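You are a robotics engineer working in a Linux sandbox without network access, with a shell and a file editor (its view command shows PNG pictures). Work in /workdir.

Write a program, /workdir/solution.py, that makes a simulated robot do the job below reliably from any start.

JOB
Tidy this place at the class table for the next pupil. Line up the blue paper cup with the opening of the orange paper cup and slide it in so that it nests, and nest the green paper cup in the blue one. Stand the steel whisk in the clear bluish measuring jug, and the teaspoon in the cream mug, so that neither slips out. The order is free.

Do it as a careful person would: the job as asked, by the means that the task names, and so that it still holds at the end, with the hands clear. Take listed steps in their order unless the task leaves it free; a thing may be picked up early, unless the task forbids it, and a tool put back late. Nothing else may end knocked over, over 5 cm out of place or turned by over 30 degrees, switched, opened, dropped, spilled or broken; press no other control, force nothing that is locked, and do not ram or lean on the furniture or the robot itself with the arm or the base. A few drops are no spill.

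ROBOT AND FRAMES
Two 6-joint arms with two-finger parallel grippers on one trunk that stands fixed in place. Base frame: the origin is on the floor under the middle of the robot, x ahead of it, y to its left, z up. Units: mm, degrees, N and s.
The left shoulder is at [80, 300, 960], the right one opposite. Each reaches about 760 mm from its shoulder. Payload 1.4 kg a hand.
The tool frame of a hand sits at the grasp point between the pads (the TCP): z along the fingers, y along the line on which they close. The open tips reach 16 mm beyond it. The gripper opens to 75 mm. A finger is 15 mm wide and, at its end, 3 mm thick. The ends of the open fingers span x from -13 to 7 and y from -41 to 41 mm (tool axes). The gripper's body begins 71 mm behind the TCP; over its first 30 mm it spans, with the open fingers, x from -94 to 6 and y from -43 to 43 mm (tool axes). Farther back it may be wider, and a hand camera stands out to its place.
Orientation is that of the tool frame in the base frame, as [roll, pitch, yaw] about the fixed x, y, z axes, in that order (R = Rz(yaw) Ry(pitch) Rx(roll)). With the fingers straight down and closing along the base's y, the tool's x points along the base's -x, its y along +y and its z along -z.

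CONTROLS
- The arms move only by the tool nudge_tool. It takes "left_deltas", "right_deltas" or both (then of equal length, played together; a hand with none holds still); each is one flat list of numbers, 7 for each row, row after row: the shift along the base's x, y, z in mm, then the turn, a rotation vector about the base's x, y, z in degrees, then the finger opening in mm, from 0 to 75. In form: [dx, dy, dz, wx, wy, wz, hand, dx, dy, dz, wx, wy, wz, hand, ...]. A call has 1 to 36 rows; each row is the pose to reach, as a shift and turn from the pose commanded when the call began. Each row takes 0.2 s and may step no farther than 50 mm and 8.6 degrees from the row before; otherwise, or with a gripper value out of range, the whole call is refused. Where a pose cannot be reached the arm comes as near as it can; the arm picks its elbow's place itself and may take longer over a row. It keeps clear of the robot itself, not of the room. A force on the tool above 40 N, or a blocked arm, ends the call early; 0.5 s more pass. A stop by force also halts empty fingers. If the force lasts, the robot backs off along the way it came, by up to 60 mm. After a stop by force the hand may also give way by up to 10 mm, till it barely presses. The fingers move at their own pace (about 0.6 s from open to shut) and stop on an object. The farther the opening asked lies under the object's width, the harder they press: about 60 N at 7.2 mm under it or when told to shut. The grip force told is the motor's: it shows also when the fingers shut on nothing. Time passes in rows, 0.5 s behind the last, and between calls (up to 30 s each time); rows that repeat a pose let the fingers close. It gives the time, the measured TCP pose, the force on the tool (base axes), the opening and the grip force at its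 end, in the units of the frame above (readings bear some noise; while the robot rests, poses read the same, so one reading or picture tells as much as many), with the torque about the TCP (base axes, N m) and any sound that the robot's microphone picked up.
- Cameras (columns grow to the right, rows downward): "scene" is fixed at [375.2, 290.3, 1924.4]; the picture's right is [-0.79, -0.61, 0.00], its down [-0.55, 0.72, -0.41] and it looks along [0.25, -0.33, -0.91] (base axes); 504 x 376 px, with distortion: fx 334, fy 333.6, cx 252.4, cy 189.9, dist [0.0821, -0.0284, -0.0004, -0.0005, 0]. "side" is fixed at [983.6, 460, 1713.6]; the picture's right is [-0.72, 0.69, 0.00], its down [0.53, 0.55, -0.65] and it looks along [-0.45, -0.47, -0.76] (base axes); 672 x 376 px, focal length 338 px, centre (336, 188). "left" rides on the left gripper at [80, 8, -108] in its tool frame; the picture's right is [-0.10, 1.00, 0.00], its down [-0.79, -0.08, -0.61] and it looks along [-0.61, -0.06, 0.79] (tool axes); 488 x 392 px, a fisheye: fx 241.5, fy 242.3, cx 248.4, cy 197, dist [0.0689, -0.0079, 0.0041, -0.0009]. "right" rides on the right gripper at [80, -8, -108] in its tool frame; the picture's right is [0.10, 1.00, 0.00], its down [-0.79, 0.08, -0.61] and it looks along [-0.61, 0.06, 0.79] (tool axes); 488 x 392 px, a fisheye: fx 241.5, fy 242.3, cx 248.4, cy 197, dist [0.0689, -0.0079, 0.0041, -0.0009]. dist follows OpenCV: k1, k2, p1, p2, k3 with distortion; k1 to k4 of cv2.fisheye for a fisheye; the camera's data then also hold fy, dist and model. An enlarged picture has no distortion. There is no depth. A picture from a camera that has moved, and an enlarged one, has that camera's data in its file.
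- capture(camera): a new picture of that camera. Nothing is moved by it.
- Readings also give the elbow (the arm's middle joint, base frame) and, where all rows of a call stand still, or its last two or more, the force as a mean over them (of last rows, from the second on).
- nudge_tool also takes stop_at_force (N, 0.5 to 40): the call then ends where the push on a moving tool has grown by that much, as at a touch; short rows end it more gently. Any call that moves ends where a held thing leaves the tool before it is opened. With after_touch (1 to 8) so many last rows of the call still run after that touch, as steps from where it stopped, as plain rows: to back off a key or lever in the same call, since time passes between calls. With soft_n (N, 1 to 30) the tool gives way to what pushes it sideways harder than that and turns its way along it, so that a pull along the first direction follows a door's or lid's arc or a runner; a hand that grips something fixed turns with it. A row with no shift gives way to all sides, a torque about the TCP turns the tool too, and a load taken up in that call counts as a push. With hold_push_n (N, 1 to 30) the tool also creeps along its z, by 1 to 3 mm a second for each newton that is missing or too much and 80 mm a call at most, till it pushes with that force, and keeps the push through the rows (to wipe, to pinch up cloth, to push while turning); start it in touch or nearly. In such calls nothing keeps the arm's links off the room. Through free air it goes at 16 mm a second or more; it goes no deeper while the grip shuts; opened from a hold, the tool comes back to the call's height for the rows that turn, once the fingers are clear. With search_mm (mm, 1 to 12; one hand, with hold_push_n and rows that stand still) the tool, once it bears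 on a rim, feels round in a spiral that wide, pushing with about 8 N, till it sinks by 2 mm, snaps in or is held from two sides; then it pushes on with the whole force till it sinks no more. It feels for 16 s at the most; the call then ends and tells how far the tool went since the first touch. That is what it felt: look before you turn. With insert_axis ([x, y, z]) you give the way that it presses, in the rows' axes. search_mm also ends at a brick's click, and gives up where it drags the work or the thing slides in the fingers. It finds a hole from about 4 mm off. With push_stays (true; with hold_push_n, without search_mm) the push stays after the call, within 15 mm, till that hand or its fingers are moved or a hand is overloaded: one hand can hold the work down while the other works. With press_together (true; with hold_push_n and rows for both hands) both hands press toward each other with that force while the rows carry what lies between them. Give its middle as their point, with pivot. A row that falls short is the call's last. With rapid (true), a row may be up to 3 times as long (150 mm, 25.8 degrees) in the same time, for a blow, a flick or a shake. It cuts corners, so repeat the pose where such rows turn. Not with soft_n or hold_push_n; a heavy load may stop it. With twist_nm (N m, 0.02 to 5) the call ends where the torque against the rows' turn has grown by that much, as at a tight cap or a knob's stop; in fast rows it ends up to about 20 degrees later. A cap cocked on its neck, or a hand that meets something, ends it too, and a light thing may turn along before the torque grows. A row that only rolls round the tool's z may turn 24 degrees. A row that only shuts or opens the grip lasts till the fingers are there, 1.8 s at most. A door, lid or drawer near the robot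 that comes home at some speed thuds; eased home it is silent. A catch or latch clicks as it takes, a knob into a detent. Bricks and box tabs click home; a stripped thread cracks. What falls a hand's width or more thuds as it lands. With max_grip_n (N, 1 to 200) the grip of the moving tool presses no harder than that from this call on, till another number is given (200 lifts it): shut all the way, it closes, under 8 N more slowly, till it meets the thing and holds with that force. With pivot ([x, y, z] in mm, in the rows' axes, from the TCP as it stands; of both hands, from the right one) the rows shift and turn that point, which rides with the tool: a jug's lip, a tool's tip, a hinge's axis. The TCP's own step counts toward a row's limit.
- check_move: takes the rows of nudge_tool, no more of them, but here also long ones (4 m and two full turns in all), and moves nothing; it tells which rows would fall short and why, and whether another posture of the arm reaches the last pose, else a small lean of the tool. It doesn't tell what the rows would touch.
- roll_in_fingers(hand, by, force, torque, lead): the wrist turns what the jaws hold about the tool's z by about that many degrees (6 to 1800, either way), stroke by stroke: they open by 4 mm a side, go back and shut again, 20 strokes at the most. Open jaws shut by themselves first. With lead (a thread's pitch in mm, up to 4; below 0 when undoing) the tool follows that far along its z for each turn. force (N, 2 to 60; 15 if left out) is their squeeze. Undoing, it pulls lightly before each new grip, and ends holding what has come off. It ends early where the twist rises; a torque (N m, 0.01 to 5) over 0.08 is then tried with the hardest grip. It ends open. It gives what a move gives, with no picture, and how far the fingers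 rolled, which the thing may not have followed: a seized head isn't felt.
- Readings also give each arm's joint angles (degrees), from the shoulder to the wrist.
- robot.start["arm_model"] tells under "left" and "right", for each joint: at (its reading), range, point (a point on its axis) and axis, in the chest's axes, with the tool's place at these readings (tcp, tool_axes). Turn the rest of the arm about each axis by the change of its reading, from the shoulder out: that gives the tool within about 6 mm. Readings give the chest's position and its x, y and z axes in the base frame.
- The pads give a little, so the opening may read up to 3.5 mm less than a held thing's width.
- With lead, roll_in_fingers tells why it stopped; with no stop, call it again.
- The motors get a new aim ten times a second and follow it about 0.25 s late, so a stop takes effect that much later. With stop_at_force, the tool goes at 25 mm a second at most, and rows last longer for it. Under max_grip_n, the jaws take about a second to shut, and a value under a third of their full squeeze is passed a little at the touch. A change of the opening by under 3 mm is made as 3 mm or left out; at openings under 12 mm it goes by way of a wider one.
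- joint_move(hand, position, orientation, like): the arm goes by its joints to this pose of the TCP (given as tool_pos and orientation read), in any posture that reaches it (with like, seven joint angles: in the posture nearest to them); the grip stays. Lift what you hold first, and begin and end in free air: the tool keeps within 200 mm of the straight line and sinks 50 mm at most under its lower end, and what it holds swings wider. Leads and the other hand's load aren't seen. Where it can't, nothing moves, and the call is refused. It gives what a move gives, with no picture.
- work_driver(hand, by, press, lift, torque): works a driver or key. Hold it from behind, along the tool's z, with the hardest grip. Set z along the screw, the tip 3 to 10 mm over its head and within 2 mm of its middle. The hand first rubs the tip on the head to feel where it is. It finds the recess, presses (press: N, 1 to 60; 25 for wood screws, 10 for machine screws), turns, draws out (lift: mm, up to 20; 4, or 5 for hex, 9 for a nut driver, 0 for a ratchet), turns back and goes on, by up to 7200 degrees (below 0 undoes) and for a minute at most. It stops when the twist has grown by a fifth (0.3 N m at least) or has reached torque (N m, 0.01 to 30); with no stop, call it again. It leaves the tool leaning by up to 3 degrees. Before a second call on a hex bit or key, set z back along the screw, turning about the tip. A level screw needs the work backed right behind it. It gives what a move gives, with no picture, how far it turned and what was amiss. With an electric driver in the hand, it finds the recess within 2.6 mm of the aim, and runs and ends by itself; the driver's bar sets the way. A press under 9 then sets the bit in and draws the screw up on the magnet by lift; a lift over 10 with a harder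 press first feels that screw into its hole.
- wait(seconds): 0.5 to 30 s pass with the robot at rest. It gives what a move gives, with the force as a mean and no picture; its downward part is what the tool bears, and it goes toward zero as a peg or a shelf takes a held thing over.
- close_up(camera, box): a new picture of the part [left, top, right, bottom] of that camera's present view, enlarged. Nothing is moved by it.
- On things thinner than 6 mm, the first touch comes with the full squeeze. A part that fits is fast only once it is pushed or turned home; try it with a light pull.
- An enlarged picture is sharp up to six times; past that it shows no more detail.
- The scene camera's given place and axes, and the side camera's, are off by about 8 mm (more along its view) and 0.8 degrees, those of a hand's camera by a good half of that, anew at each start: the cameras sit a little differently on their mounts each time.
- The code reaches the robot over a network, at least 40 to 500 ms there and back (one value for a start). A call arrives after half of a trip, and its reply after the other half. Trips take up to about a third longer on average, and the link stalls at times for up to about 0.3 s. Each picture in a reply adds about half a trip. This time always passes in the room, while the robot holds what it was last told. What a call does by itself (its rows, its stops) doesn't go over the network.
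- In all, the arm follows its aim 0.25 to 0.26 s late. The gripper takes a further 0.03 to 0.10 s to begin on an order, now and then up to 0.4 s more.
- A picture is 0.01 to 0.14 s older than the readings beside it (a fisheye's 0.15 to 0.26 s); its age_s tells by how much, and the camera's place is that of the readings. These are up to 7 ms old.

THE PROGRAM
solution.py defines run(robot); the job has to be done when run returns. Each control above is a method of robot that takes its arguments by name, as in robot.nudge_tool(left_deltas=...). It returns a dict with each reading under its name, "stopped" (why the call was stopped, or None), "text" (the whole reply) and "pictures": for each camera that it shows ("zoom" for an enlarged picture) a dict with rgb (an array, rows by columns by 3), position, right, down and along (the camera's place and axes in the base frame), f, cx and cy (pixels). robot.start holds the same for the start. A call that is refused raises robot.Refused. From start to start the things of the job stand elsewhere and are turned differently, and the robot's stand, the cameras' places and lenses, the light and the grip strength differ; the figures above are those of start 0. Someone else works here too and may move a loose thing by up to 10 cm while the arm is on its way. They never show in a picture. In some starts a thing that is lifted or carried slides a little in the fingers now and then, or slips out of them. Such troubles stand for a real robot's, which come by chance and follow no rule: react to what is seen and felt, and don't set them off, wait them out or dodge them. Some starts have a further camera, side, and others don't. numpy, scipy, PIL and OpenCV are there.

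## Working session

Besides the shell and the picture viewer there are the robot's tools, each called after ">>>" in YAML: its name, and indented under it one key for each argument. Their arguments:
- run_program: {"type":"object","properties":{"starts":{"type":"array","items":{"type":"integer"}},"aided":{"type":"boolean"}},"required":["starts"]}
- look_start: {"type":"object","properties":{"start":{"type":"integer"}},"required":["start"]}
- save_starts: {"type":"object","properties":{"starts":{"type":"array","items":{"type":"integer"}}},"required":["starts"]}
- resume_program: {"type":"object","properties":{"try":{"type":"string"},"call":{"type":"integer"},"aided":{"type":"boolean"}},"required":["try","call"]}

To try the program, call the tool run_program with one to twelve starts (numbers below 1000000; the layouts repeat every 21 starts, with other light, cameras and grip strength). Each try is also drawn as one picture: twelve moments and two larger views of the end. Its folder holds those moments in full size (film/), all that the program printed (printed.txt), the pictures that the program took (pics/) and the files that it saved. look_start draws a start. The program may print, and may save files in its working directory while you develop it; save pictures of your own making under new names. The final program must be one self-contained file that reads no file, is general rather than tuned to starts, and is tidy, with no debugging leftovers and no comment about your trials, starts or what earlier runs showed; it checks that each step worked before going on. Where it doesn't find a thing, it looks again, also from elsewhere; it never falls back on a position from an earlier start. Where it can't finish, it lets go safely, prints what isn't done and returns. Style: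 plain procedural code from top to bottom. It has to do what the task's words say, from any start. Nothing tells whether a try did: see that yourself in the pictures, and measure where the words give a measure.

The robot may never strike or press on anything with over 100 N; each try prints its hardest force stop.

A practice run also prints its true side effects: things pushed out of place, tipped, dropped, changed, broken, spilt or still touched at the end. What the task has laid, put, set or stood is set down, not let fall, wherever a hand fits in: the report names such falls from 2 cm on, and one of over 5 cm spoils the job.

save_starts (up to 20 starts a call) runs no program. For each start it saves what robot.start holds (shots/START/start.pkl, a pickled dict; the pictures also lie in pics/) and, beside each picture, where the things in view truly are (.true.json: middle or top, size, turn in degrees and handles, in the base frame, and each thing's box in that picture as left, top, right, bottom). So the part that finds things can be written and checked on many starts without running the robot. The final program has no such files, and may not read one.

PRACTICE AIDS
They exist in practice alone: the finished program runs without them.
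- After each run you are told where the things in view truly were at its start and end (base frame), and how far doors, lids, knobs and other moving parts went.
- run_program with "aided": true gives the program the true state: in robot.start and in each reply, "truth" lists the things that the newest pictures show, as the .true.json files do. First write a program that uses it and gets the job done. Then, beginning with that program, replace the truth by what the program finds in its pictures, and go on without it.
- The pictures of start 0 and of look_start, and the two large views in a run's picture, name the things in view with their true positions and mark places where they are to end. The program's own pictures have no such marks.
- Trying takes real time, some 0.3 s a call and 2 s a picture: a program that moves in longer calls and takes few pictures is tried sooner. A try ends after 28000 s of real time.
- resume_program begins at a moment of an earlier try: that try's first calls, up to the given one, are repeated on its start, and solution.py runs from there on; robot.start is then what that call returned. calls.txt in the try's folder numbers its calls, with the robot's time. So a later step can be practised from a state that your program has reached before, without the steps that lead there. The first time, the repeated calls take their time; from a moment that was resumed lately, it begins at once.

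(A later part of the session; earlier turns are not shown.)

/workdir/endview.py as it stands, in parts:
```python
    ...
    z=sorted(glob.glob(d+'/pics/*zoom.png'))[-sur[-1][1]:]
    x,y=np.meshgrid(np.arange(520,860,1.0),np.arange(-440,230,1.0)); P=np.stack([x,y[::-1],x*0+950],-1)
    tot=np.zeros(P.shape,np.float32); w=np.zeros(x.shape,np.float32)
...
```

View /tmp/v.png

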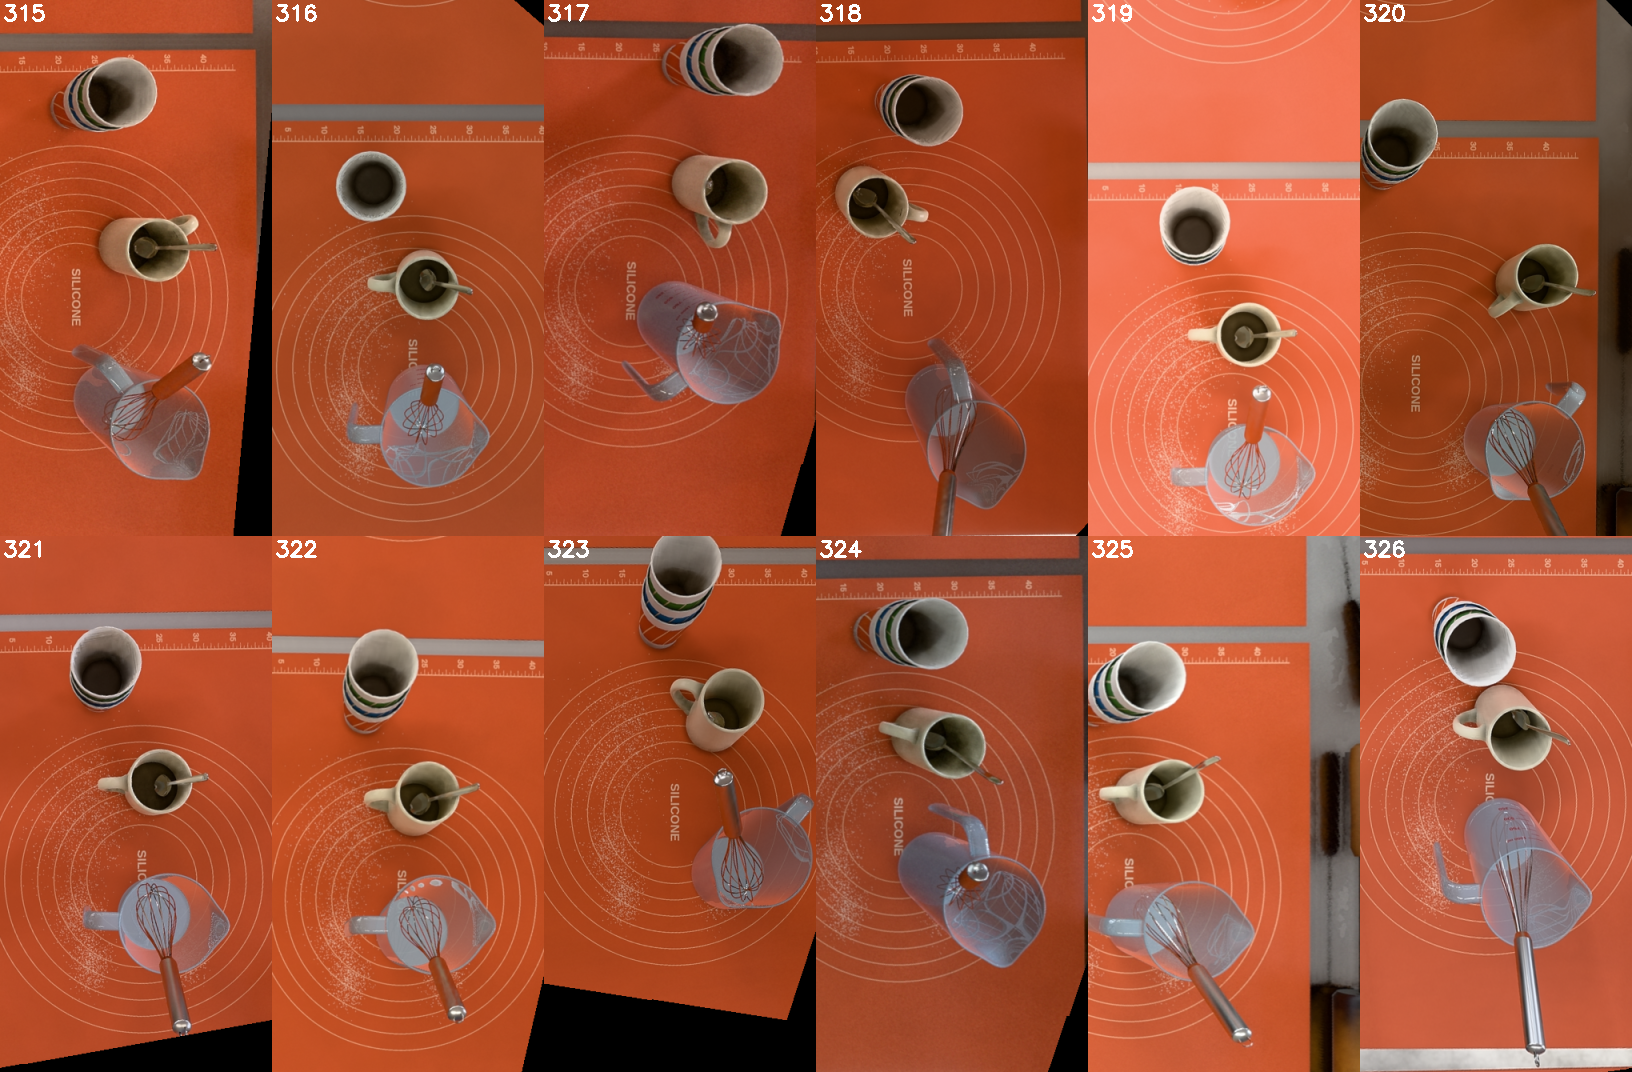

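```bash
cd /workdir && cat > hands.py <<'EOF'
import cv2,numpy as np,glob,sys,os
run,a,b=sys.argv[1],int(sys.argv[2]),int(sys.argv[3])
fs=[f for f in sorted(glob.glob(f'runs/{run}/pics/*.png')) if f.endswith(('left.png','right.png'))]
calls=[l.split() for l in open(f'runs/{run}/calls.txt')]; caps=[c for c in calls if c[3]=='capture']
fs=fs[-len(caps):]; ims=[]
for f,c in list(zip(fs,caps))[a:b]:
    im=cv2.resize(cv2.imread(f),(366,294),interpolation=cv2.INTER_AREA); cv2.putText(im,f"c{c[0]} {c[1]}s",(3,18),0,0.6,(0,255,0),2); ims.append(im)
ims+=[ims[0]*0]*(-len(ims)%4)
cv2.imwrite(sys.argv[4],np.vstack([np.hstack(ims[i:i+4]) for i in range(0,len(ims),4)]))
EOF
python hands.py 052_start320 18 30 /tmp/a.png; python hands.py 052_start322 26 38 /tmp/b.png; awk '$1>=165 && $1<=215' runs/052_start322/calls.txt | awk '{printf "%s:%s:%s ",$1,$2,substr($4,1,4)} NF>4{print}'
```

```text
165:292.4:clos 166:292.6:clos 167:302.0:nudg 168:303.4:nudg 169:304.6:wait 170:304.7:capt 171:304.9:clos 172:307.4:nudg 173:308.6:wait 174:308.7:capt 175:308.9:clos 176:311.1:nudg 177:312.9:nudg 178:314.9:nudg 179:316.1:wait 180:316.2:capt 181:316.4:clos 182:319.4:nudg 183:323.5:nudg 184:325.4:nudg 185:326.5:wait 186:326.6:capt 187:326.9:clos 188:330.8:nudg 189:332.4:nudg 190:336.6:nudg 191:337.4:nudg 192:339.0:nudg 193:343.3:nudg 194:347.6:nudg 195:349.2:nudg 196:349.3:clos 197:349.5:clos 198:349.7:clos 199:349.9:clos 200:350.1:clos 201:350.3:clos 202:353.6:nudg 203:358.2:nudg 204:361.7:nudg 205:365.1:nudg 206:369.5:nudg 207:371.4:nudg 208:373.0:nudg 209:374.9:nudg 210:376.3:nudg 211:377.7:nudg 212:379.8:nudg 213:384.2:nudg 214:385.4:nudg 215:386.3:join 
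```

View /tmp/a.png

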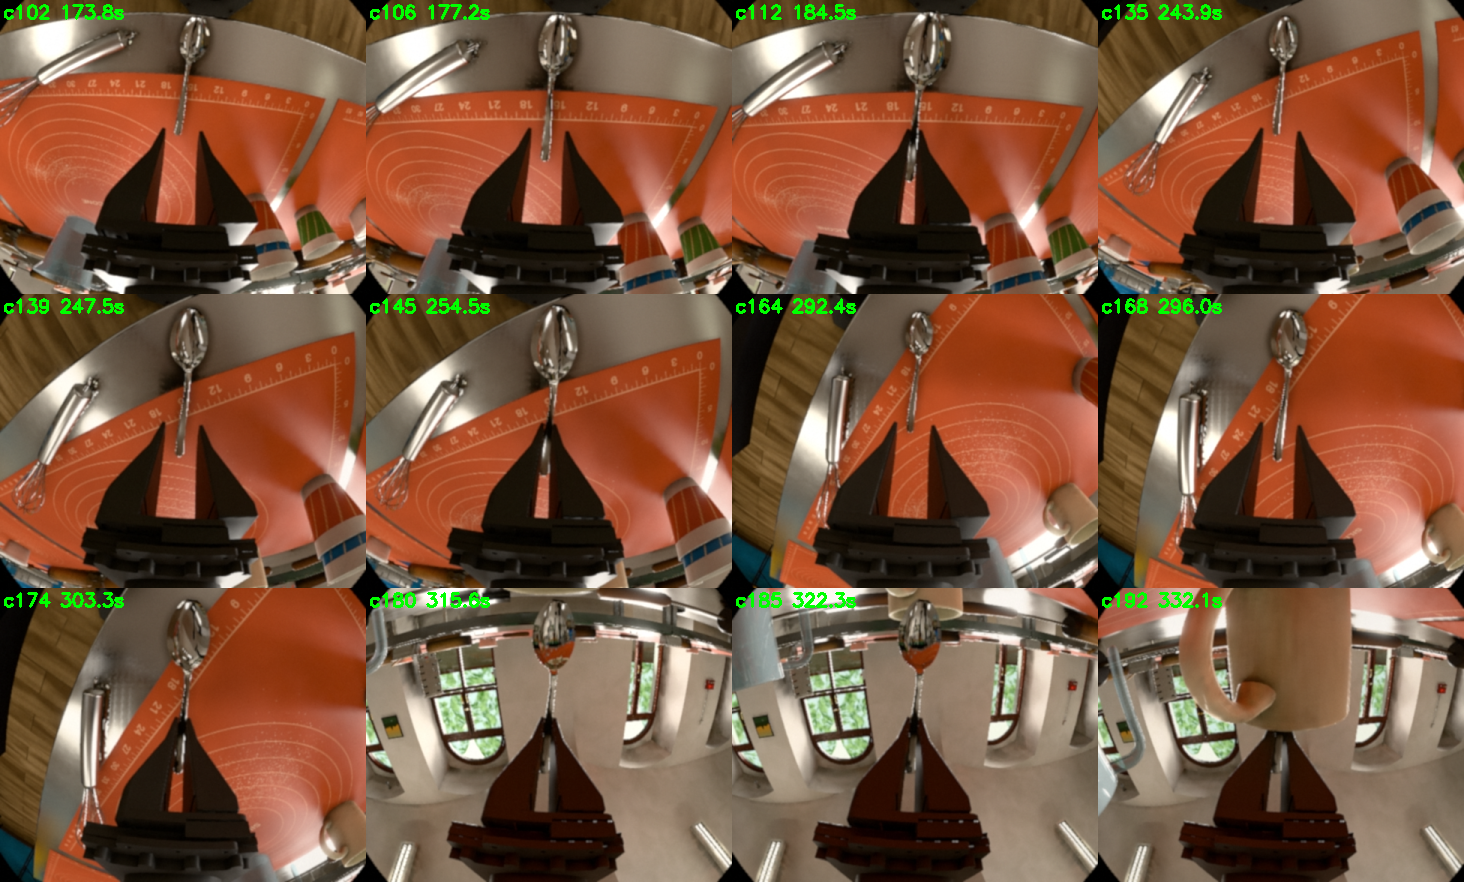

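View /tmp/b.png

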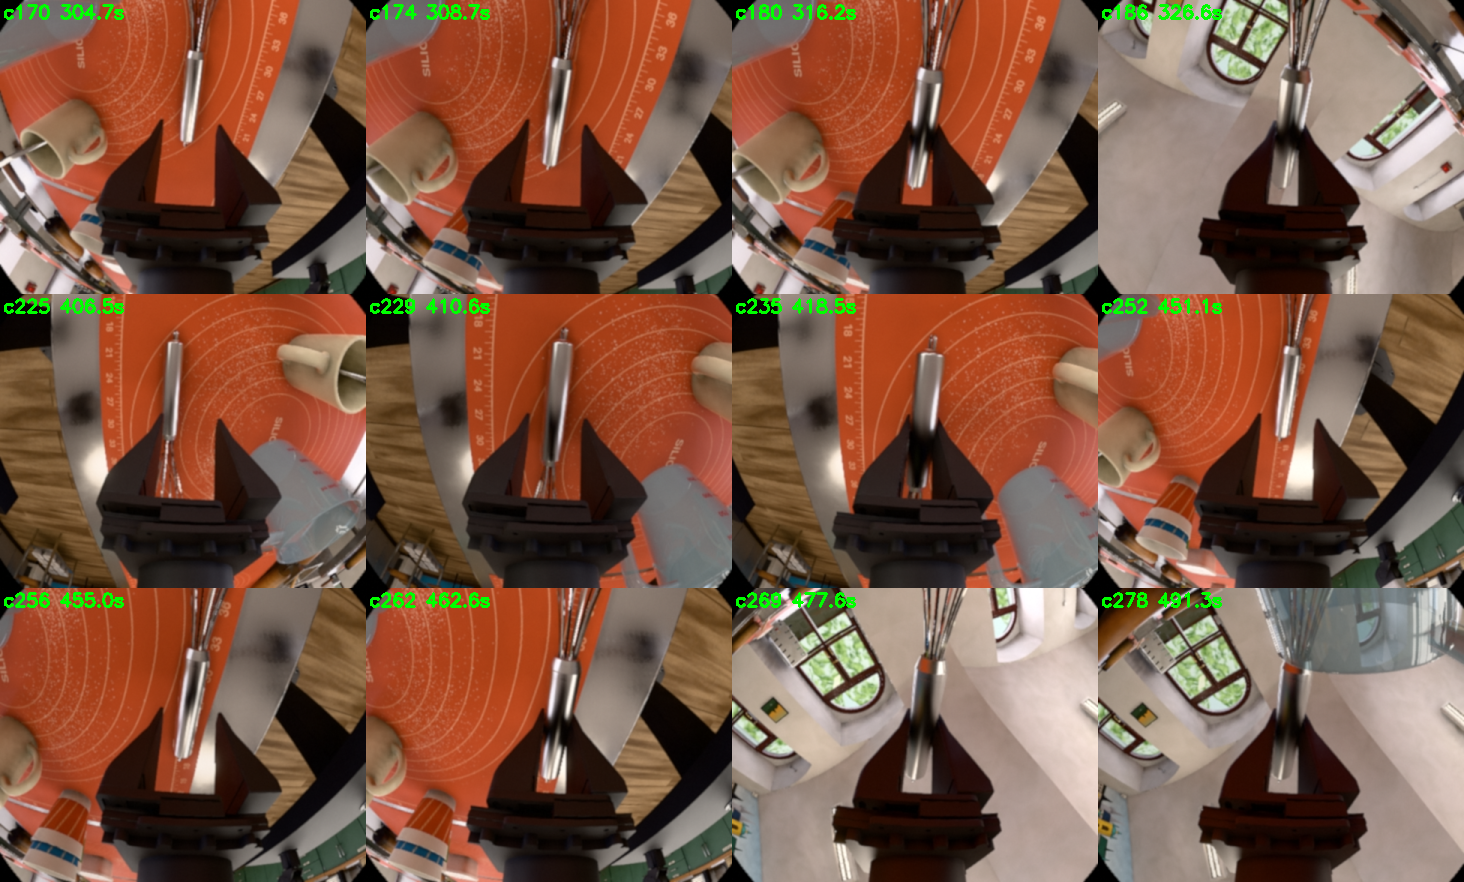

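>>> run_program:
  starts: [327,328,329,330,331,332,333,334,335,336,337,338]

```text
start 327: the program ran to its end; ended at 596 s after 318 calls; force stops 0; side effects: none; picture: runs/053_start327/film.png
truly, at the start (base frame, mm): paper cup middle [477.0, 339.0, 902.0], turned 105.0 degrees; paper cup middle [602.0, 100.0, 902.0], turned 179.0 degrees; paper cup middle [668.0, 339.0, 902.0], turned -23.0 degrees; whisk middle [434.0, -221.0, 877.0], turned 49.0 degrees; measuring jug middle [720.0, -200.0, 924.0], turned 145.0 degrees; teaspoon middle [429.0, 24.0, 858.0], turned -156.0 degrees; mug middle [737.0, 76.0, 899.0], turned -26.0 degrees; baking mat middle [650.0, 553.0, 851.0], its own corners [[400.0, 898.0, 851.0], [400.0, 208.0, 851.0], [900.0, 208.0, 851.0], [900.0, 898.0, 851.0]], 100% lying open; lidded tub middle [660.0, 540.0, 884.0], turned -164.0 degrees; lidded tub lid middle [660.0, 540.0, 916.0], turned -164.0 degrees; baking mat middle [655.0, -155.0, 851.0], its own corners [[405.0, 185.0, 851.0], [405.0, -495.0, 851.0], [905.0, -495.0, 851.0], [905.0, 185.0, 851.0]], 100% lying open; sealed glove box middle [470.0, -330.0, 512.0], turned -85.0 degrees
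truly, at the end (base frame, mm): paper cup middle [602.0, 109.0, 934.0], turned 74.0 degrees; paper cup middle [602.0, 109.0, 900.0], turned 180.0 degrees; paper cup middle [601.0, 108.0, 968.0], turned -32.0 degrees; whisk middle [700.0, -189.0, 978.0], turned -40.0 degrees; measuring jug middle [720.0, -200.0, 924.0], turned 145.0 degrees; teaspoon middle [700.0, 100.0, 925.0], turned -47.0 degrees; mug middle [737.0, 76.0, 899.0], turned -26.0 degrees
Done: the cups are nested, the teaspoon stands in the mug and the whisk in the jug.

start 328: the program ran to its end; ended at 930 s after 529 calls; force stops 0; side effects: none; picture: runs/053_start328/film.png
truly, at the start (base frame, mm): paper cup middle [549.0, 99.0, 902.0], turned -180.0 degrees; paper cup middle [652.0, 0.0, 902.0], turned 175.0 degrees; paper cup middle [700.0, 150.0, 902.0], turned 180.0 degrees; whisk middle [550.0, -270.0, 877.0], turned -89.0 degrees; measuring jug middle [705.0, -301.0, 924.0], turned -179.0 degrees; teaspoon middle [551.0, -81.0, 858.0], turned -180.0 degrees; mug middle [702.0, -130.0, 899.0], turned 180.0 degrees; baking mat middle [705.0, -255.0, 851.0], its own corners [[455.0, 85.0, 851.0], [455.0, -595.0, 851.0], [955.0, -595.0, 851.0], [955.0, 85.0, 851.0]], 100% lying open; baking mat middle [700.0, 453.0, 851.0], its own corners [[450.0, 798.0, 851.0], [450.0, 108.0, 851.0], [950.0, 108.0, 851.0], [950.0, 798.0, 851.0]], 100% lying open; lidded tub middle [710.0, 440.0, 884.0], turned -164.0 degrees; lidded tub lid middle [710.0, 440.0, 916.0], turned -164.0 degrees; sealed glove box middle [520.0, -430.0, 512.0], turned -85.0 degrees
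truly, at the end (base frame, mm): paper cup middle [690.0, 1.0, 935.0], turned 144.0 degrees; paper cup middle [690.0, 1.0, 902.0], turned -179.0 degrees; paper cup middle [691.0, 1.0, 969.0], turned 145.0 degrees; whisk middle [712.0, -268.0, 981.0], turned -85.0 degrees; measuring jug middle [705.0, -301.0, 924.0], turned -179.0 degrees; teaspoon middle [743.0, -132.0, 923.0], turned -178.0 degrees; mug middle [702.0, -130.0, 899.0], turned 180.0 degrees
Done: the cups are nested, the teaspoon stands in the mug and the whisk in the jug.

start 329: the program ran to its end; ended at 582 s after 336 calls; force stops 0; side effects: none; picture: runs/053_start329/film.png
truly, at the start (base frame, mm): paper cup middle [499.0, 99.0, 902.0], turned -180.0 degrees; paper cup middle [602.0, 0.0, 902.0], turned 175.0 degrees; paper cup middle [650.0, 150.0, 902.0], turned 180.0 degrees; whisk middle [500.0, -270.0, 877.0], turned -89.0 degrees; measuring jug middle [655.0, -301.0, 924.0], turned -179.0 degrees; teaspoon middle [501.0, -81.0, 858.0], turned -180.0 degrees; mug middle [652.0, -130.0, 899.0], turned 180.0 degrees; baking mat middle [655.0, -255.0, 851.0], its own corners [[405.0, 85.0, 851.0], [405.0, -595.0, 851.0], [905.0, -595.0, 851.0], [905.0, 85.0, 851.0]], 100% lying open; baking mat middle [650.0, 453.0, 851.0], its own corners [[400.0, 798.0, 851.0], [400.0, 108.0, 851.0], [900.0, 108.0, 851.0], [900.0, 798.0, 851.0]], 100% lying open; lidded tub middle [660.0, 440.0, 884.0], turned -164.0 degrees; lidded tub lid middle [660.0, 440.0, 916.0], turned -164.0 degrees
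truly, at the end (base frame, mm): paper cup middle [600.0, 7.0, 935.0], turned 134.0 degrees; paper cup middle [600.0, 7.0, 902.0], turned 178.0 degrees; paper cup middle [600.0, 7.0, 969.0], turned 162.0 degrees; whisk middle [665.0, -265.0, 978.0], turned -85.0 degrees; measuring jug middle [656.0, -301.0, 924.0], turned -179.0 degrees; teaspoon middle [691.0, -131.0, 922.0], turned -179.0 degrees; mug middle [652.0, -130.0, 899.0], turned 180.0 degrees
Done: the cups are nested, the teaspoon stands in the mug and the whisk in the jug.

start 330: the program ran to its end; ended at 361 s after 241 calls; force stops 0; side effects: none; picture: runs/053_start330/film.png
truly, at the start (base frame, mm): paper cup middle [526.0, 360.0, 902.0], turned -179.0 degrees; paper cup middle [731.0, 148.0, 902.0], turned -115.0 degrees; paper cup middle [746.0, 345.0, 902.0], turned -16.0 degrees; whisk middle [422.0, -195.0, 877.0], turned -116.0 degrees; measuring jug middle [714.0, -148.0, 924.0], turned -176.0 degrees; teaspoon middle [455.0, 111.0, 858.0], turned -176.0 degrees; mug middle [693.0, -20.0, 899.0], turned 10.0 degrees; baking mat middle [650.0, 603.0, 851.0], its own corners [[400.0, 948.0, 851.0], [400.0, 258.0, 851.0], [900.0, 258.0, 851.0], [900.0, 948.0, 851.0]], 100% lying open; lidded tub middle [660.0, 590.0, 884.0], turned -164.0 degrees; lidded tub lid middle [660.0, 590.0, 916.0], turned -164.0 degrees; baking mat middle [655.0, -105.0, 851.0], its own corners [[405.0, 235.0, 851.0], [405.0, -445.0, 851.0], [905.0, -445.0, 851.0], [905.0, 235.0, 851.0]], 100% lying open; sealed glove box middle [470.0, -280.0, 512.0], turned -85.0 degrees
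truly, at the end (base frame, mm): paper cup middle [731.0, 155.0, 935.0], turned 178.0 degrees; paper cup middle [732.0, 155.0, 901.0], turned -113.0 degrees; paper cup middle [732.0, 154.0, 969.0], turned -39.0 degrees; whisk middle [725.0, -185.0, 977.0], turned 86.0 degrees; measuring jug middle [714.0, -149.0, 924.0], turned -177.0 degrees; teaspoon middle [690.0, -37.0, 922.0], turned 131.0 degrees; mug middle [694.0, -19.0, 899.0], turned 10.0 degrees
Done: the cups are nested, the teaspoon stands in the mug and the whisk in the jug.

start 331: the program ran to its end; ended at 582 s after 337 calls; force stops 0; side effects: none; picture: runs/053_start331/film.png
truly, at the start (base frame, mm): paper cup middle [385.0, 175.0, 901.0], turned 32.0 degrees; paper cup middle [602.0, 99.0, 902.0], turned 176.0 degrees; paper cup middle [690.0, 380.0, 902.0], turned -34.0 degrees; whisk middle [471.0, -265.0, 877.0], turned 72.0 degrees; measuring jug middle [654.0, -353.0, 924.0], turned -56.0 degrees; teaspoon middle [551.0, -35.0, 858.0], turned 171.0 degrees; mug middle [710.0, -29.0, 899.0], turned -40.0 degrees; baking mat middle [655.0, -155.0, 851.0], its own corners [[405.0, 185.0, 851.0], [405.0, -495.0, 851.0], [905.0, -495.0, 851.0], [905.0, 185.0, 851.0]], 100% lying open; lidded tub middle [660.0, 540.0, 884.0], turned -164.0 degrees; lidded tub lid middle [660.0, 540.0, 916.0], turned -164.0 degrees; baking mat middle [650.0, 553.0, 851.0], its own corners [[400.0, 898.0, 851.0], [400.0, 208.0, 851.0], [900.0, 208.0, 851.0], [900.0, 898.0, 851.0]], 100% lying open
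truly, at the end (base frame, mm): paper cup middle [627.0, 110.0, 935.0], turned 11.0 degrees; paper cup middle [627.0, 111.0, 902.0], turned -176.0 degrees; paper cup middle [627.0, 110.0, 969.0], turned -62.0 degrees; whisk middle [637.0, -373.0, 980.0], turned 85.0 degrees; measuring jug middle [655.0, -353.0, 924.0], turned -55.0 degrees; teaspoon middle [713.0, -33.0, 923.0], turned 131.0 degrees; mug middle [710.0, -28.0, 899.0], turned -40.0 degrees
Done: the cups are nested, the teaspoon stands in the mug and the whisk in the jug.

start 332: the program ran to its end; ended at 450 s after 275 calls; force stops 0; side effects: none; picture: runs/053_start332/film.png
truly, at the start (base frame, mm): paper cup middle [499.0, 99.0, 902.0], turned -180.0 degrees; paper cup middle [602.0, 0.0, 902.0], turned 175.0 degrees; paper cup middle [650.0, 150.0, 902.0], turned 180.0 degrees; whisk middle [500.0, -270.0, 877.0], turned -89.0 degrees; measuring jug middle [655.0, -301.0, 924.0], turned -179.0 degrees; teaspoon middle [501.0, -81.0, 858.0], turned -180.0 degrees; mug middle [652.0, -130.0, 899.0], turned 180.0 degrees; baking mat middle [655.0, -255.0, 851.0], its own corners [[405.0, 85.0, 851.0], [405.0, -595.0, 851.0], [905.0, -595.0, 851.0], [905.0, 85.0, 851.0]], 100% lying open; baking mat middle [650.0, 453.0, 851.0], its own corners [[400.0, 798.0, 851.0], [400.0, 108.0, 851.0], [900.0, 108.0, 851.0], [900.0, 798.0, 851.0]], 100% lying open; lidded tub middle [660.0, 440.0, 884.0], turned -164.0 degrees; lidded tub lid middle [660.0, 440.0, 916.0], turned -164.0 degrees
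truly, at the end (base frame, mm): paper cup middle [639.0, -2.0, 935.0], turned -157.0 degrees; paper cup middle [639.0, -2.0, 901.0], turned 172.0 degrees; paper cup middle [638.0, -3.0, 970.0], turned 142.0 degrees; whisk middle [663.0, -338.0, 979.0], turned 88.0 degrees; measuring jug middle [657.0, -301.0, 924.0], turned 178.0 degrees; teaspoon middle [692.0, -133.0, 922.0], turned -176.0 degrees; mug middle [652.0, -130.0, 899.0], turned 180.0 degrees
Done: the cups are nested, the teaspoon stands in the mug and the whisk in the jug.

start 333: the program ran to its end; ended at 397 s after 263 calls; force stops 0; side effects: none; picture: runs/053_start333/film.png
truly, at the start (base frame, mm): paper cup middle [488.0, 294.0, 902.0], turned 38.0 degrees; paper cup middle [560.0, 102.0, 902.0], turned -85.0 degrees; paper cup middle [755.0, 295.0, 902.0], turned 93.0 degrees; whisk middle [476.0, -293.0, 877.0], turned 68.0 degrees; measuring jug middle [655.0, -200.0, 924.0], turned -178.0 degrees; teaspoon middle [410.0, 63.0, 858.0], turned 95.0 degrees; mug middle [696.0, -56.0, 899.0], turned -94.0 degrees; baking mat middle [655.0, -155.0, 851.0], its own corners [[405.0, 185.0, 851.0], [405.0, -495.0, 851.0], [905.0, -495.0, 851.0], [905.0, 185.0, 851.0]], 100% lying open; sealed glove box middle [470.0, -330.0, 512.0], turned -85.0 degrees; lidded tub middle [660.0, 540.0, 884.0], turned -164.0 degrees; baking mat middle [650.0, 553.0, 851.0], its own corners [[400.0, 898.0, 851.0], [400.0, 208.0, 851.0], [900.0, 208.0, 851.0], [900.0, 898.0, 851.0]], 100% lying open; lidded tub lid middle [660.0, 540.0, 916.0], turned -164.0 degrees
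truly, at the end (base frame, mm): paper cup middle [536.0, 120.0, 936.0], turned 9.0 degrees; paper cup middle [537.0, 120.0, 902.0], turned -90.0 degrees; paper cup middle [536.0, 120.0, 970.0], turned 51.0 degrees; whisk middle [667.0, -238.0, 978.0], turned 86.0 degrees; measuring jug middle [660.0, -201.0, 924.0], turned 178.0 degrees; teaspoon middle [723.0, -27.0, 926.0], turned -151.0 degrees; mug middle [696.0, -56.0, 899.0], turned -94.0 degrees
Done: the cups are nested, the teaspoon stands in the mug and the whisk in the jug.

start 334: the program ran to its end; ended at 572 s after 337 calls; force stops 0; side effects: none; picture: runs/053_start334/film.png
truly, at the start (base frame, mm): paper cup middle [394.0, 266.0, 901.0], turned 96.0 degrees; paper cup middle [520.0, 101.0, 902.0], turned 102.0 degrees; paper cup middle [764.0, 251.0, 902.0], turned -77.0 degrees; whisk middle [479.0, -259.0, 877.0], turned -92.0 degrees; measuring jug middle [712.0, -282.0, 924.0], turned -122.0 degrees; teaspoon middle [557.0, -66.0, 858.0], turned -89.0 degrees; mug middle [776.0, -25.0, 899.0], turned -42.0 degrees; lidded tub middle [660.0, 540.0, 884.0], turned -164.0 degrees; lidded tub lid middle [660.0, 540.0, 916.0], turned -164.0 degrees; baking mat middle [650.0, 553.0, 851.0], its own corners [[400.0, 898.0, 851.0], [400.0, 208.0, 851.0], [900.0, 208.0, 851.0], [900.0, 898.0, 851.0]], 100% lying open; baking mat middle [655.0, -155.0, 851.0], its own corners [[405.0, 185.0, 851.0], [405.0, -495.0, 851.0], [905.0, -494.0, 851.0], [905.0, 185.0, 851.0]], 100% lying open
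truly, at the end (base frame, mm): paper cup middle [521.0, 98.0, 934.0], turned 107.0 degrees; paper cup middle [522.0, 98.0, 900.0], turned 104.0 degrees; paper cup middle [521.0, 98.0, 968.0], turned -80.0 degrees; whisk middle [711.0, -305.0, 979.0], turned 86.0 degrees; measuring jug middle [712.0, -282.0, 924.0], turned -122.0 degrees; teaspoon middle [744.0, 2.0, 922.0], turned -37.0 degrees; mug middle [776.0, -25.0, 899.0], turned -40.0 degrees
Done: the cups are nested, the teaspoon stands in the mug and the whisk in the jug.

start 335: the program ran to its end; ended at 494 s after 269 calls; force stops 0; side effects: none; picture: runs/053_start335/film.png
truly, at the start (base frame, mm): paper cup middle [376.0, 226.0, 900.0], turned -106.0 degrees; paper cup middle [597.0, 99.0, 902.0], turned 103.0 degrees; paper cup middle [554.0, 251.0, 902.0], turned -153.0 degrees; whisk middle [464.0, -207.0, 877.0], turned 64.0 degrees; measuring jug middle [683.0, -157.0, 924.0], turned 88.0 degrees; teaspoon middle [458.0, 44.0, 858.0], turned 171.0 degrees; mug middle [741.0, 15.0, 899.0], turned 54.0 degrees; baking mat middle [655.0, -155.0, 851.0], its own corners [[405.0, 185.0, 851.0], [405.0, -495.0, 851.0], [905.0, -495.0, 851.0], [905.0, 185.0, 851.0]], 100% lying open; baking mat middle [650.0, 553.0, 851.0], its own corners [[400.0, 898.0, 851.0], [400.0, 208.0, 851.0], [900.0, 208.0, 851.0], [900.0, 898.0, 851.0]], 100% lying open; lidded tub middle [660.0, 540.0, 884.0], turned -164.0 degrees; lidded tub lid middle [660.0, 540.0, 916.0], turned -164.0 degrees
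truly, at the end (base frame, mm): paper cup middle [594.0, 108.0, 936.0], turned -151.0 degrees; paper cup middle [595.0, 108.0, 902.0], turned 102.0 degrees; paper cup middle [594.0, 108.0, 973.0], turned -168.0 degrees; whisk middle [656.0, -148.0, 978.0], turned -42.0 degrees; measuring jug middle [684.0, -156.0, 924.0], turned 89.0 degrees; teaspoon middle [733.0, 24.0, 923.0], turned -82.0 degrees; mug middle [741.0, 15.0, 899.0], turned 54.0 degrees
Done: the cups are nested, the teaspoon stands in the mug and the whisk in the jug.

start 336: the program ran to its end; ended at 593 s after 381 calls; force stops 0; side effects: none; picture: runs/053_start336/film.png
truly, at the start (base frame, mm): paper cup middle [519.0, 199.0, 902.0], turned -97.0 degrees; paper cup middle [650.0, 98.0, 902.0], turned 20.0 degrees; paper cup middle [732.0, 290.0, 902.0], turned -148.0 degrees; whisk middle [435.0, -214.0, 877.0], turned 48.0 degrees; measuring jug middle [692.0, -283.0, 924.0], turned 127.0 degrees; teaspoon middle [417.0, 49.0, 857.0], turned -71.0 degrees; mug middle [738.0, -74.0, 899.0], turned 31.0 degrees; lidded tub middle [660.0, 540.0, 884.0], turned -164.0 degrees; lidded tub lid middle [660.0, 540.0, 916.0], turned -164.0 degrees; baking mat middle [650.0, 553.0, 851.0], its own corners [[400.0, 898.0, 851.0], [400.0, 208.0, 851.0], [900.0, 208.0, 851.0], [900.0, 898.0, 851.0]], 100% lying open; baking mat middle [655.0, -155.0, 851.0], its own corners [[405.0, 185.0, 851.0], [405.0, -495.0, 851.0], [905.0, -495.0, 851.0], [905.0, 185.0, 851.0]], 100% lying open; sealed glove box middle [470.0, -330.0, 512.0], turned -85.0 degrees
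truly, at the end (base frame, mm): paper cup middle [624.0, 123.0, 934.0], turned -128.0 degrees; paper cup middle [625.0, 123.0, 900.0], turned 12.0 degrees; paper cup middle [625.0, 122.0, 968.0], turned -160.0 degrees; whisk middle [697.0, -261.0, 980.0], turned -82.0 degrees; measuring jug middle [692.0, -283.0, 924.0], turned 127.0 degrees; teaspoon middle [751.0, -82.0, 926.0], turned -176.0 degrees; mug middle [738.0, -74.0, 899.0], turned 31.0 degrees
Done: the cups are nested, the teaspoon stands in the mug and the whisk in the jug.

start 337: the program ran to its end; ended at 544 s after 284 calls; force stops 0; side effects: none; picture: runs/053_start337/film.png
truly, at the start (base frame, mm): paper cup middle [549.0, 99.0, 902.0], turned -180.0 degrees; paper cup middle [652.0, 0.0, 902.0], turned 175.0 degrees; paper cup middle [700.0, 150.0, 902.0], turned 180.0 degrees; whisk middle [550.0, -270.0, 877.0], turned -89.0 degrees; measuring jug middle [705.0, -301.0, 924.0], turned -179.0 degrees; teaspoon middle [551.0, -81.0, 858.0], turned -180.0 degrees; mug middle [702.0, -130.0, 899.0], turned 180.0 degrees; baking mat middle [705.0, -255.0, 851.0], its own corners [[455.0, 85.0, 851.0], [455.0, -595.0, 851.0], [955.0, -595.0, 851.0], [955.0, 85.0, 851.0]], 100% lying open; baking mat middle [700.0, 453.0, 851.0], its own corners [[450.0, 798.0, 851.0], [450.0, 108.0, 851.0], [950.0, 108.0, 851.0], [950.0, 798.0, 851.0]], 100% lying open; lidded tub middle [710.0, 440.0, 884.0], turned -164.0 degrees; lidded tub lid middle [710.0, 440.0, 916.0], turned -164.0 degrees; sealed glove box middle [520.0, -430.0, 512.0], turned -85.0 degrees
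truly, at the end (base frame, mm): paper cup middle [661.0, 2.0, 935.0], turned 141.0 degrees; paper cup middle [662.0, 1.0, 901.0], turned -178.0 degrees; paper cup middle [661.0, 1.0, 969.0], turned 145.0 degrees; whisk middle [711.0, -266.0, 980.0], turned -85.0 degrees; measuring jug middle [706.0, -300.0, 924.0], turned -178.0 degrees; teaspoon middle [740.0, -133.0, 921.0], turned -178.0 degrees; mug middle [702.0, -130.0, 899.0], turned 179.0 degrees
Done: the cups are nested, the teaspoon stands in the mug and the whisk in the jug.

start 338: the program ran to its end; ended at 489 s after 290 calls; force stops 0; side effects: none; picture: runs/053_start338/film.png
truly, at the start (base frame, mm): paper cup middle [430.0, 211.0, 902.0], turned -174.0 degrees; paper cup middle [712.0, 145.0, 902.0], turned 153.0 degrees; paper cup middle [609.0, 290.0, 902.0], turned 110.0 degrees; whisk middle [526.0, -254.0, 877.0], turned 85.0 degrees; measuring jug middle [702.0, -199.0, 924.0], turned -144.0 degrees; teaspoon middle [463.0, -5.0, 858.0], turned 33.0 degrees; mug middle [742.0, -26.0, 899.0], turned -95.0 degrees; baking mat middle [655.0, -155.0, 851.0], its own corners [[405.0, 185.0, 851.0], [405.0, -495.0, 851.0], [905.0, -495.0, 851.0], [905.0, 185.0, 851.0]], 100% lying open; baking mat middle [650.0, 553.0, 851.0], its own corners [[400.0, 898.0, 851.0], [400.0, 208.0, 851.0], [900.0, 208.0, 851.0], [900.0, 898.0, 851.0]], 100% lying open; lidded tub middle [660.0, 540.0, 884.0], turned -164.0 degrees; lidded tub lid middle [660.0, 540.0, 916.0], turned -164.0 degrees; sealed glove box middle [470.0, -330.0, 512.0], turned -85.0 degrees
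truly, at the end (base frame, mm): paper cup middle [712.0, 145.0, 934.0], turned 151.0 degrees; paper cup middle [712.0, 145.0, 900.0], turned 153.0 degrees; paper cup middle [712.0, 145.0, 968.0], turned 84.0 degrees; whisk middle [684.0, -167.0, 977.0], turned -41.0 degrees; measuring jug middle [702.0, -199.0, 924.0], turned -144.0 degrees; teaspoon middle [719.0, 2.0, 924.0], turned -25.0 degrees; mug middle [742.0, -26.0, 899.0], turned -95.0 degrees
Done: the cups are nested, the teaspoon stands in the mug and the whisk in the jug.
```

```bash
cd /workdir; cmp solution.py final_052.py && echo same; sed -i 's/np.arange(520,860,1.0)/np.arange(480,840,1.0)/' endview.py; python endview.py 053
```

```text
same
327 looks per round [11, 3, 5, 3, 5, 6] joint_move 0
328 looks per round [11, 3, 3, 3, 3, 3, 3, 5, 3, 5, 4, 0, 6] joint_move 2
329 looks per round [6, 3, 3, 3, 5, 5, 6] joint_move 0
330 looks per round [7, 6, 5, 7] joint_move 0
331 looks per round [7, 3, 3, 5, 2, 5, 7] joint_move 2
332 looks per round [6, 3, 5, 4, 2, 7] joint_move 0
333 looks per round [6, 3, 5, 5, 6] joint_move 0
334 looks per round [12, 3, 3, 5, 5, 7] joint_move 0
335 looks per round [11, 3, 5, 5, 6] joint_move 0
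336 looks per round [11, 3, 5, 2, 3, 3, 6, 6] joint_move 2
337 looks per round [12, 3, 5, 5, 7] joint_move 0
338 looks per round [6, 2, 5, 6, 2, 6] joint_move 2
```

View /tmp/v.png

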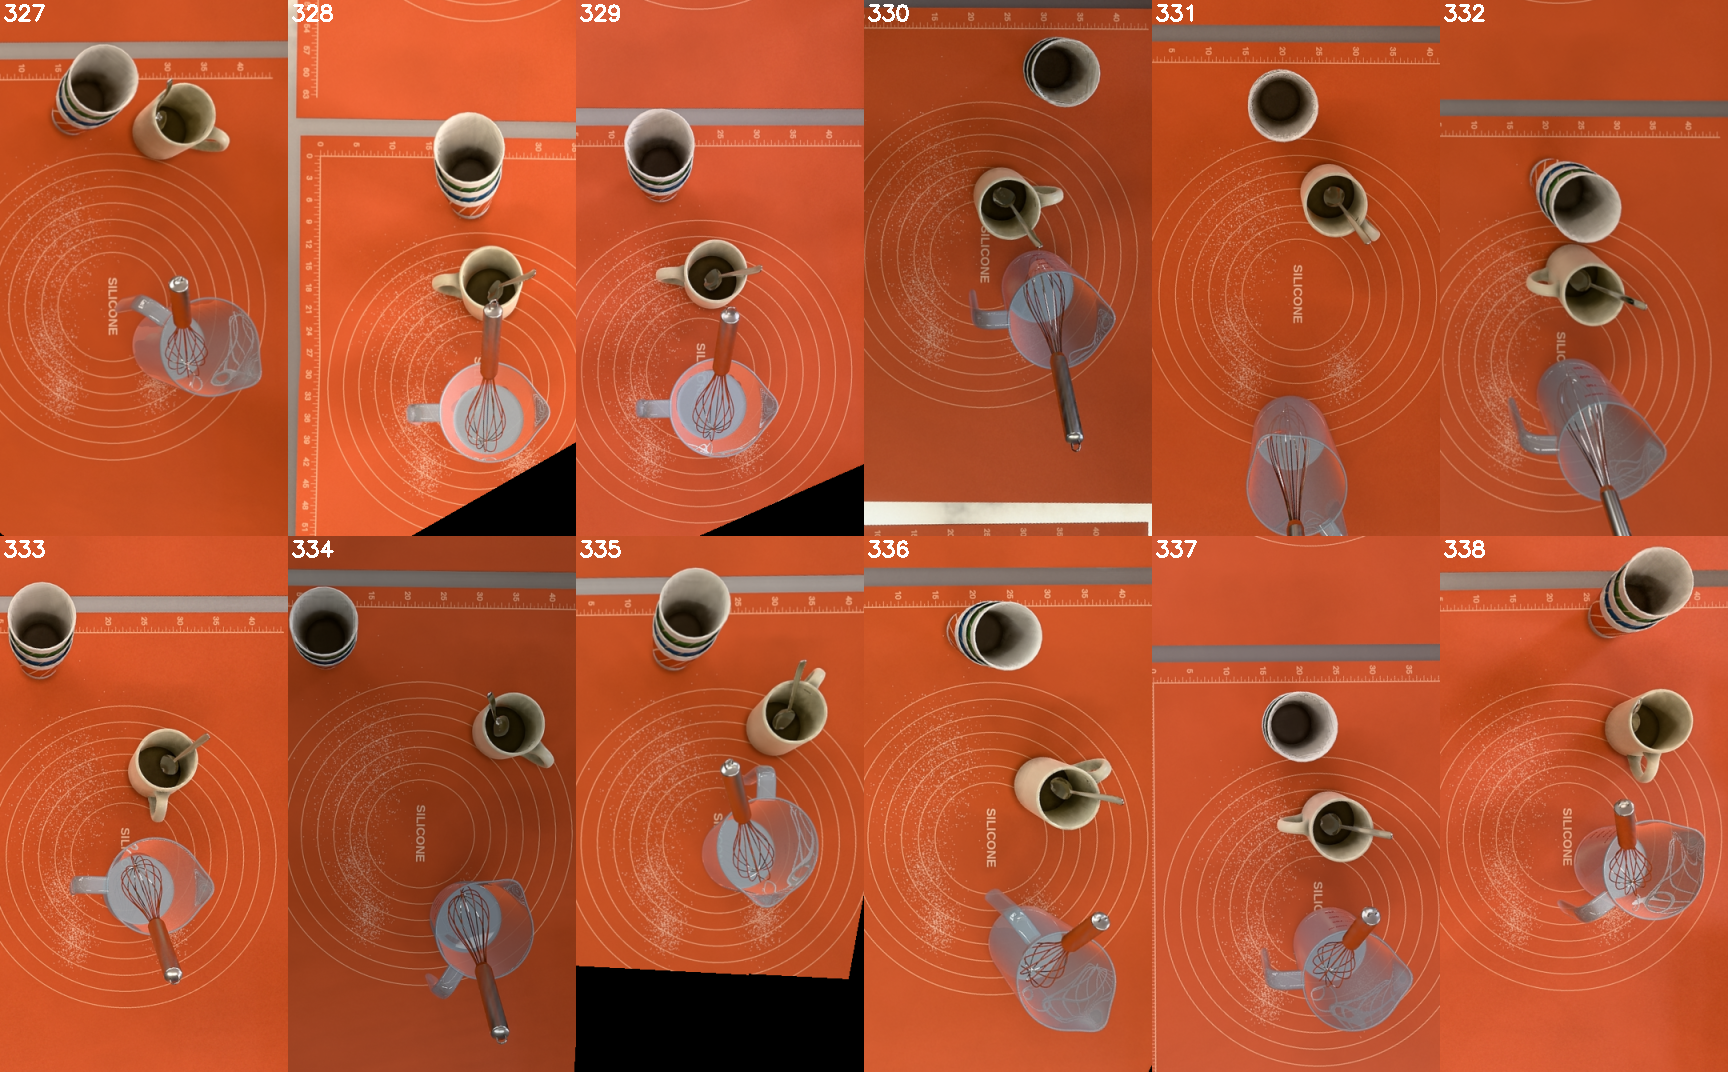

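View /workdir/runs/053_start328/film.png

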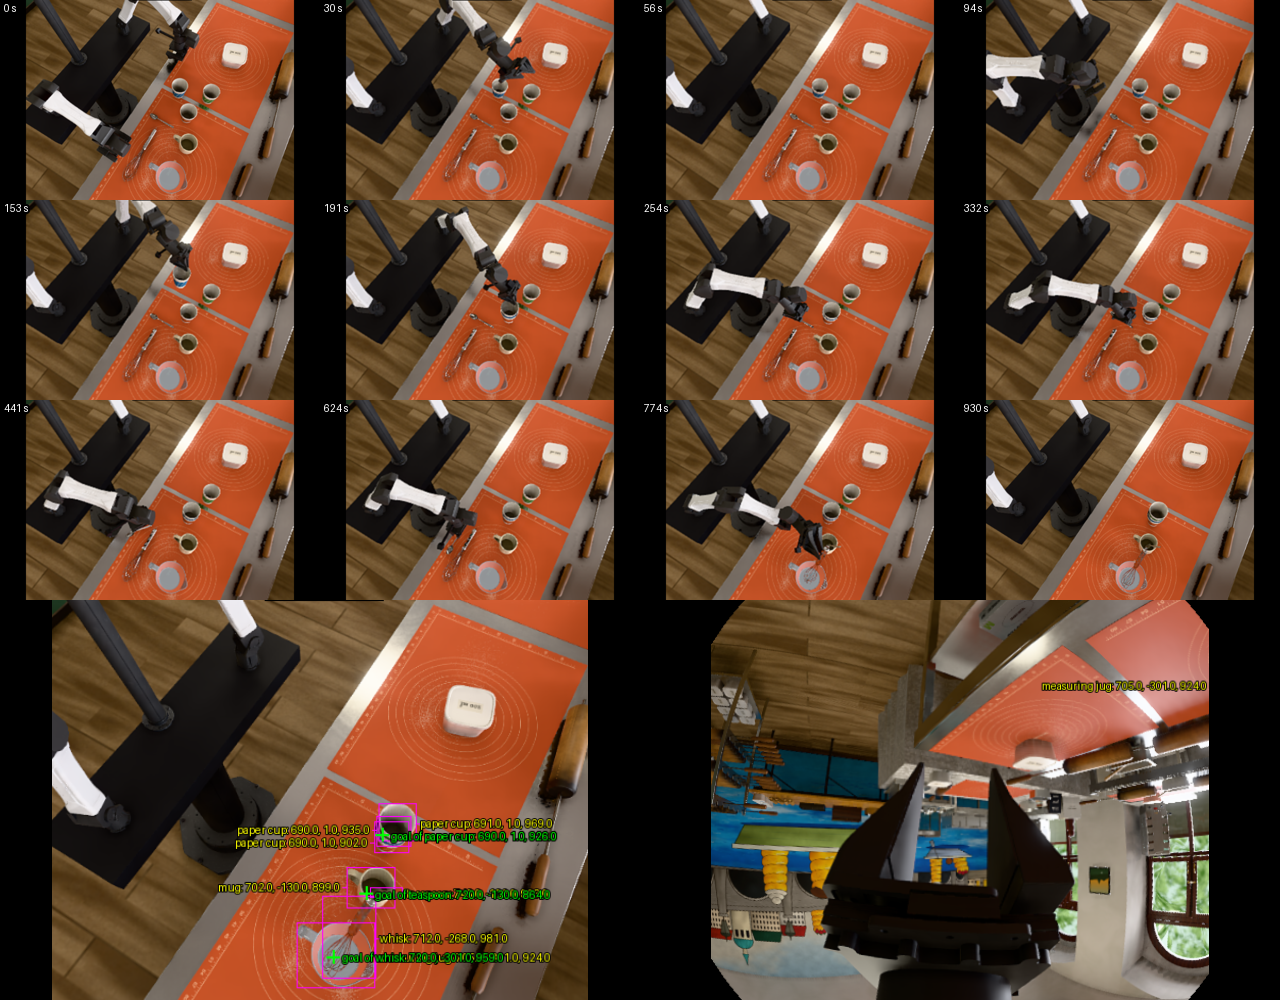

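```bash
cd /workdir && python hands.py 053_start328 23 43 /tmp/a.png; python - <<'EOF'
import cv2,numpy as np,glob
def row(run,idx):
    fs=[f for f in sorted(glob.glob(f'runs/{run}/pics/*.png')) if f.endswith(('left.png','right.png'))]
    caps=[c for c in (l.split() for l in open(f'runs/{run}/calls.txt')) if c[3]=='capture']; fs=fs[-len(caps):]; out=[]
    for i in idx:
        im=cv2.resize(cv2.imread(fs[i]),(293,235),interpolation=cv2.INTER_AREA); cv2.putText(im,f"{run[-3:]} c{caps[i][0]} {caps[i][1]}",(3,16),0,0.55,(0,255,0),2); out.append(im)
    return np.hstack(out)
R=[row('053_start328',range(54,60)),row('053_start331',range(29,35)),row('053_start332',range(27,33)),row('053_start336',range(31,37)),row('053_start338',range(18,24)),row('053_start338',range(31,37))]
cv2.imwrite('/tmp/b.png',np.vstack(R))
EOF
```

```text
(no output)
```

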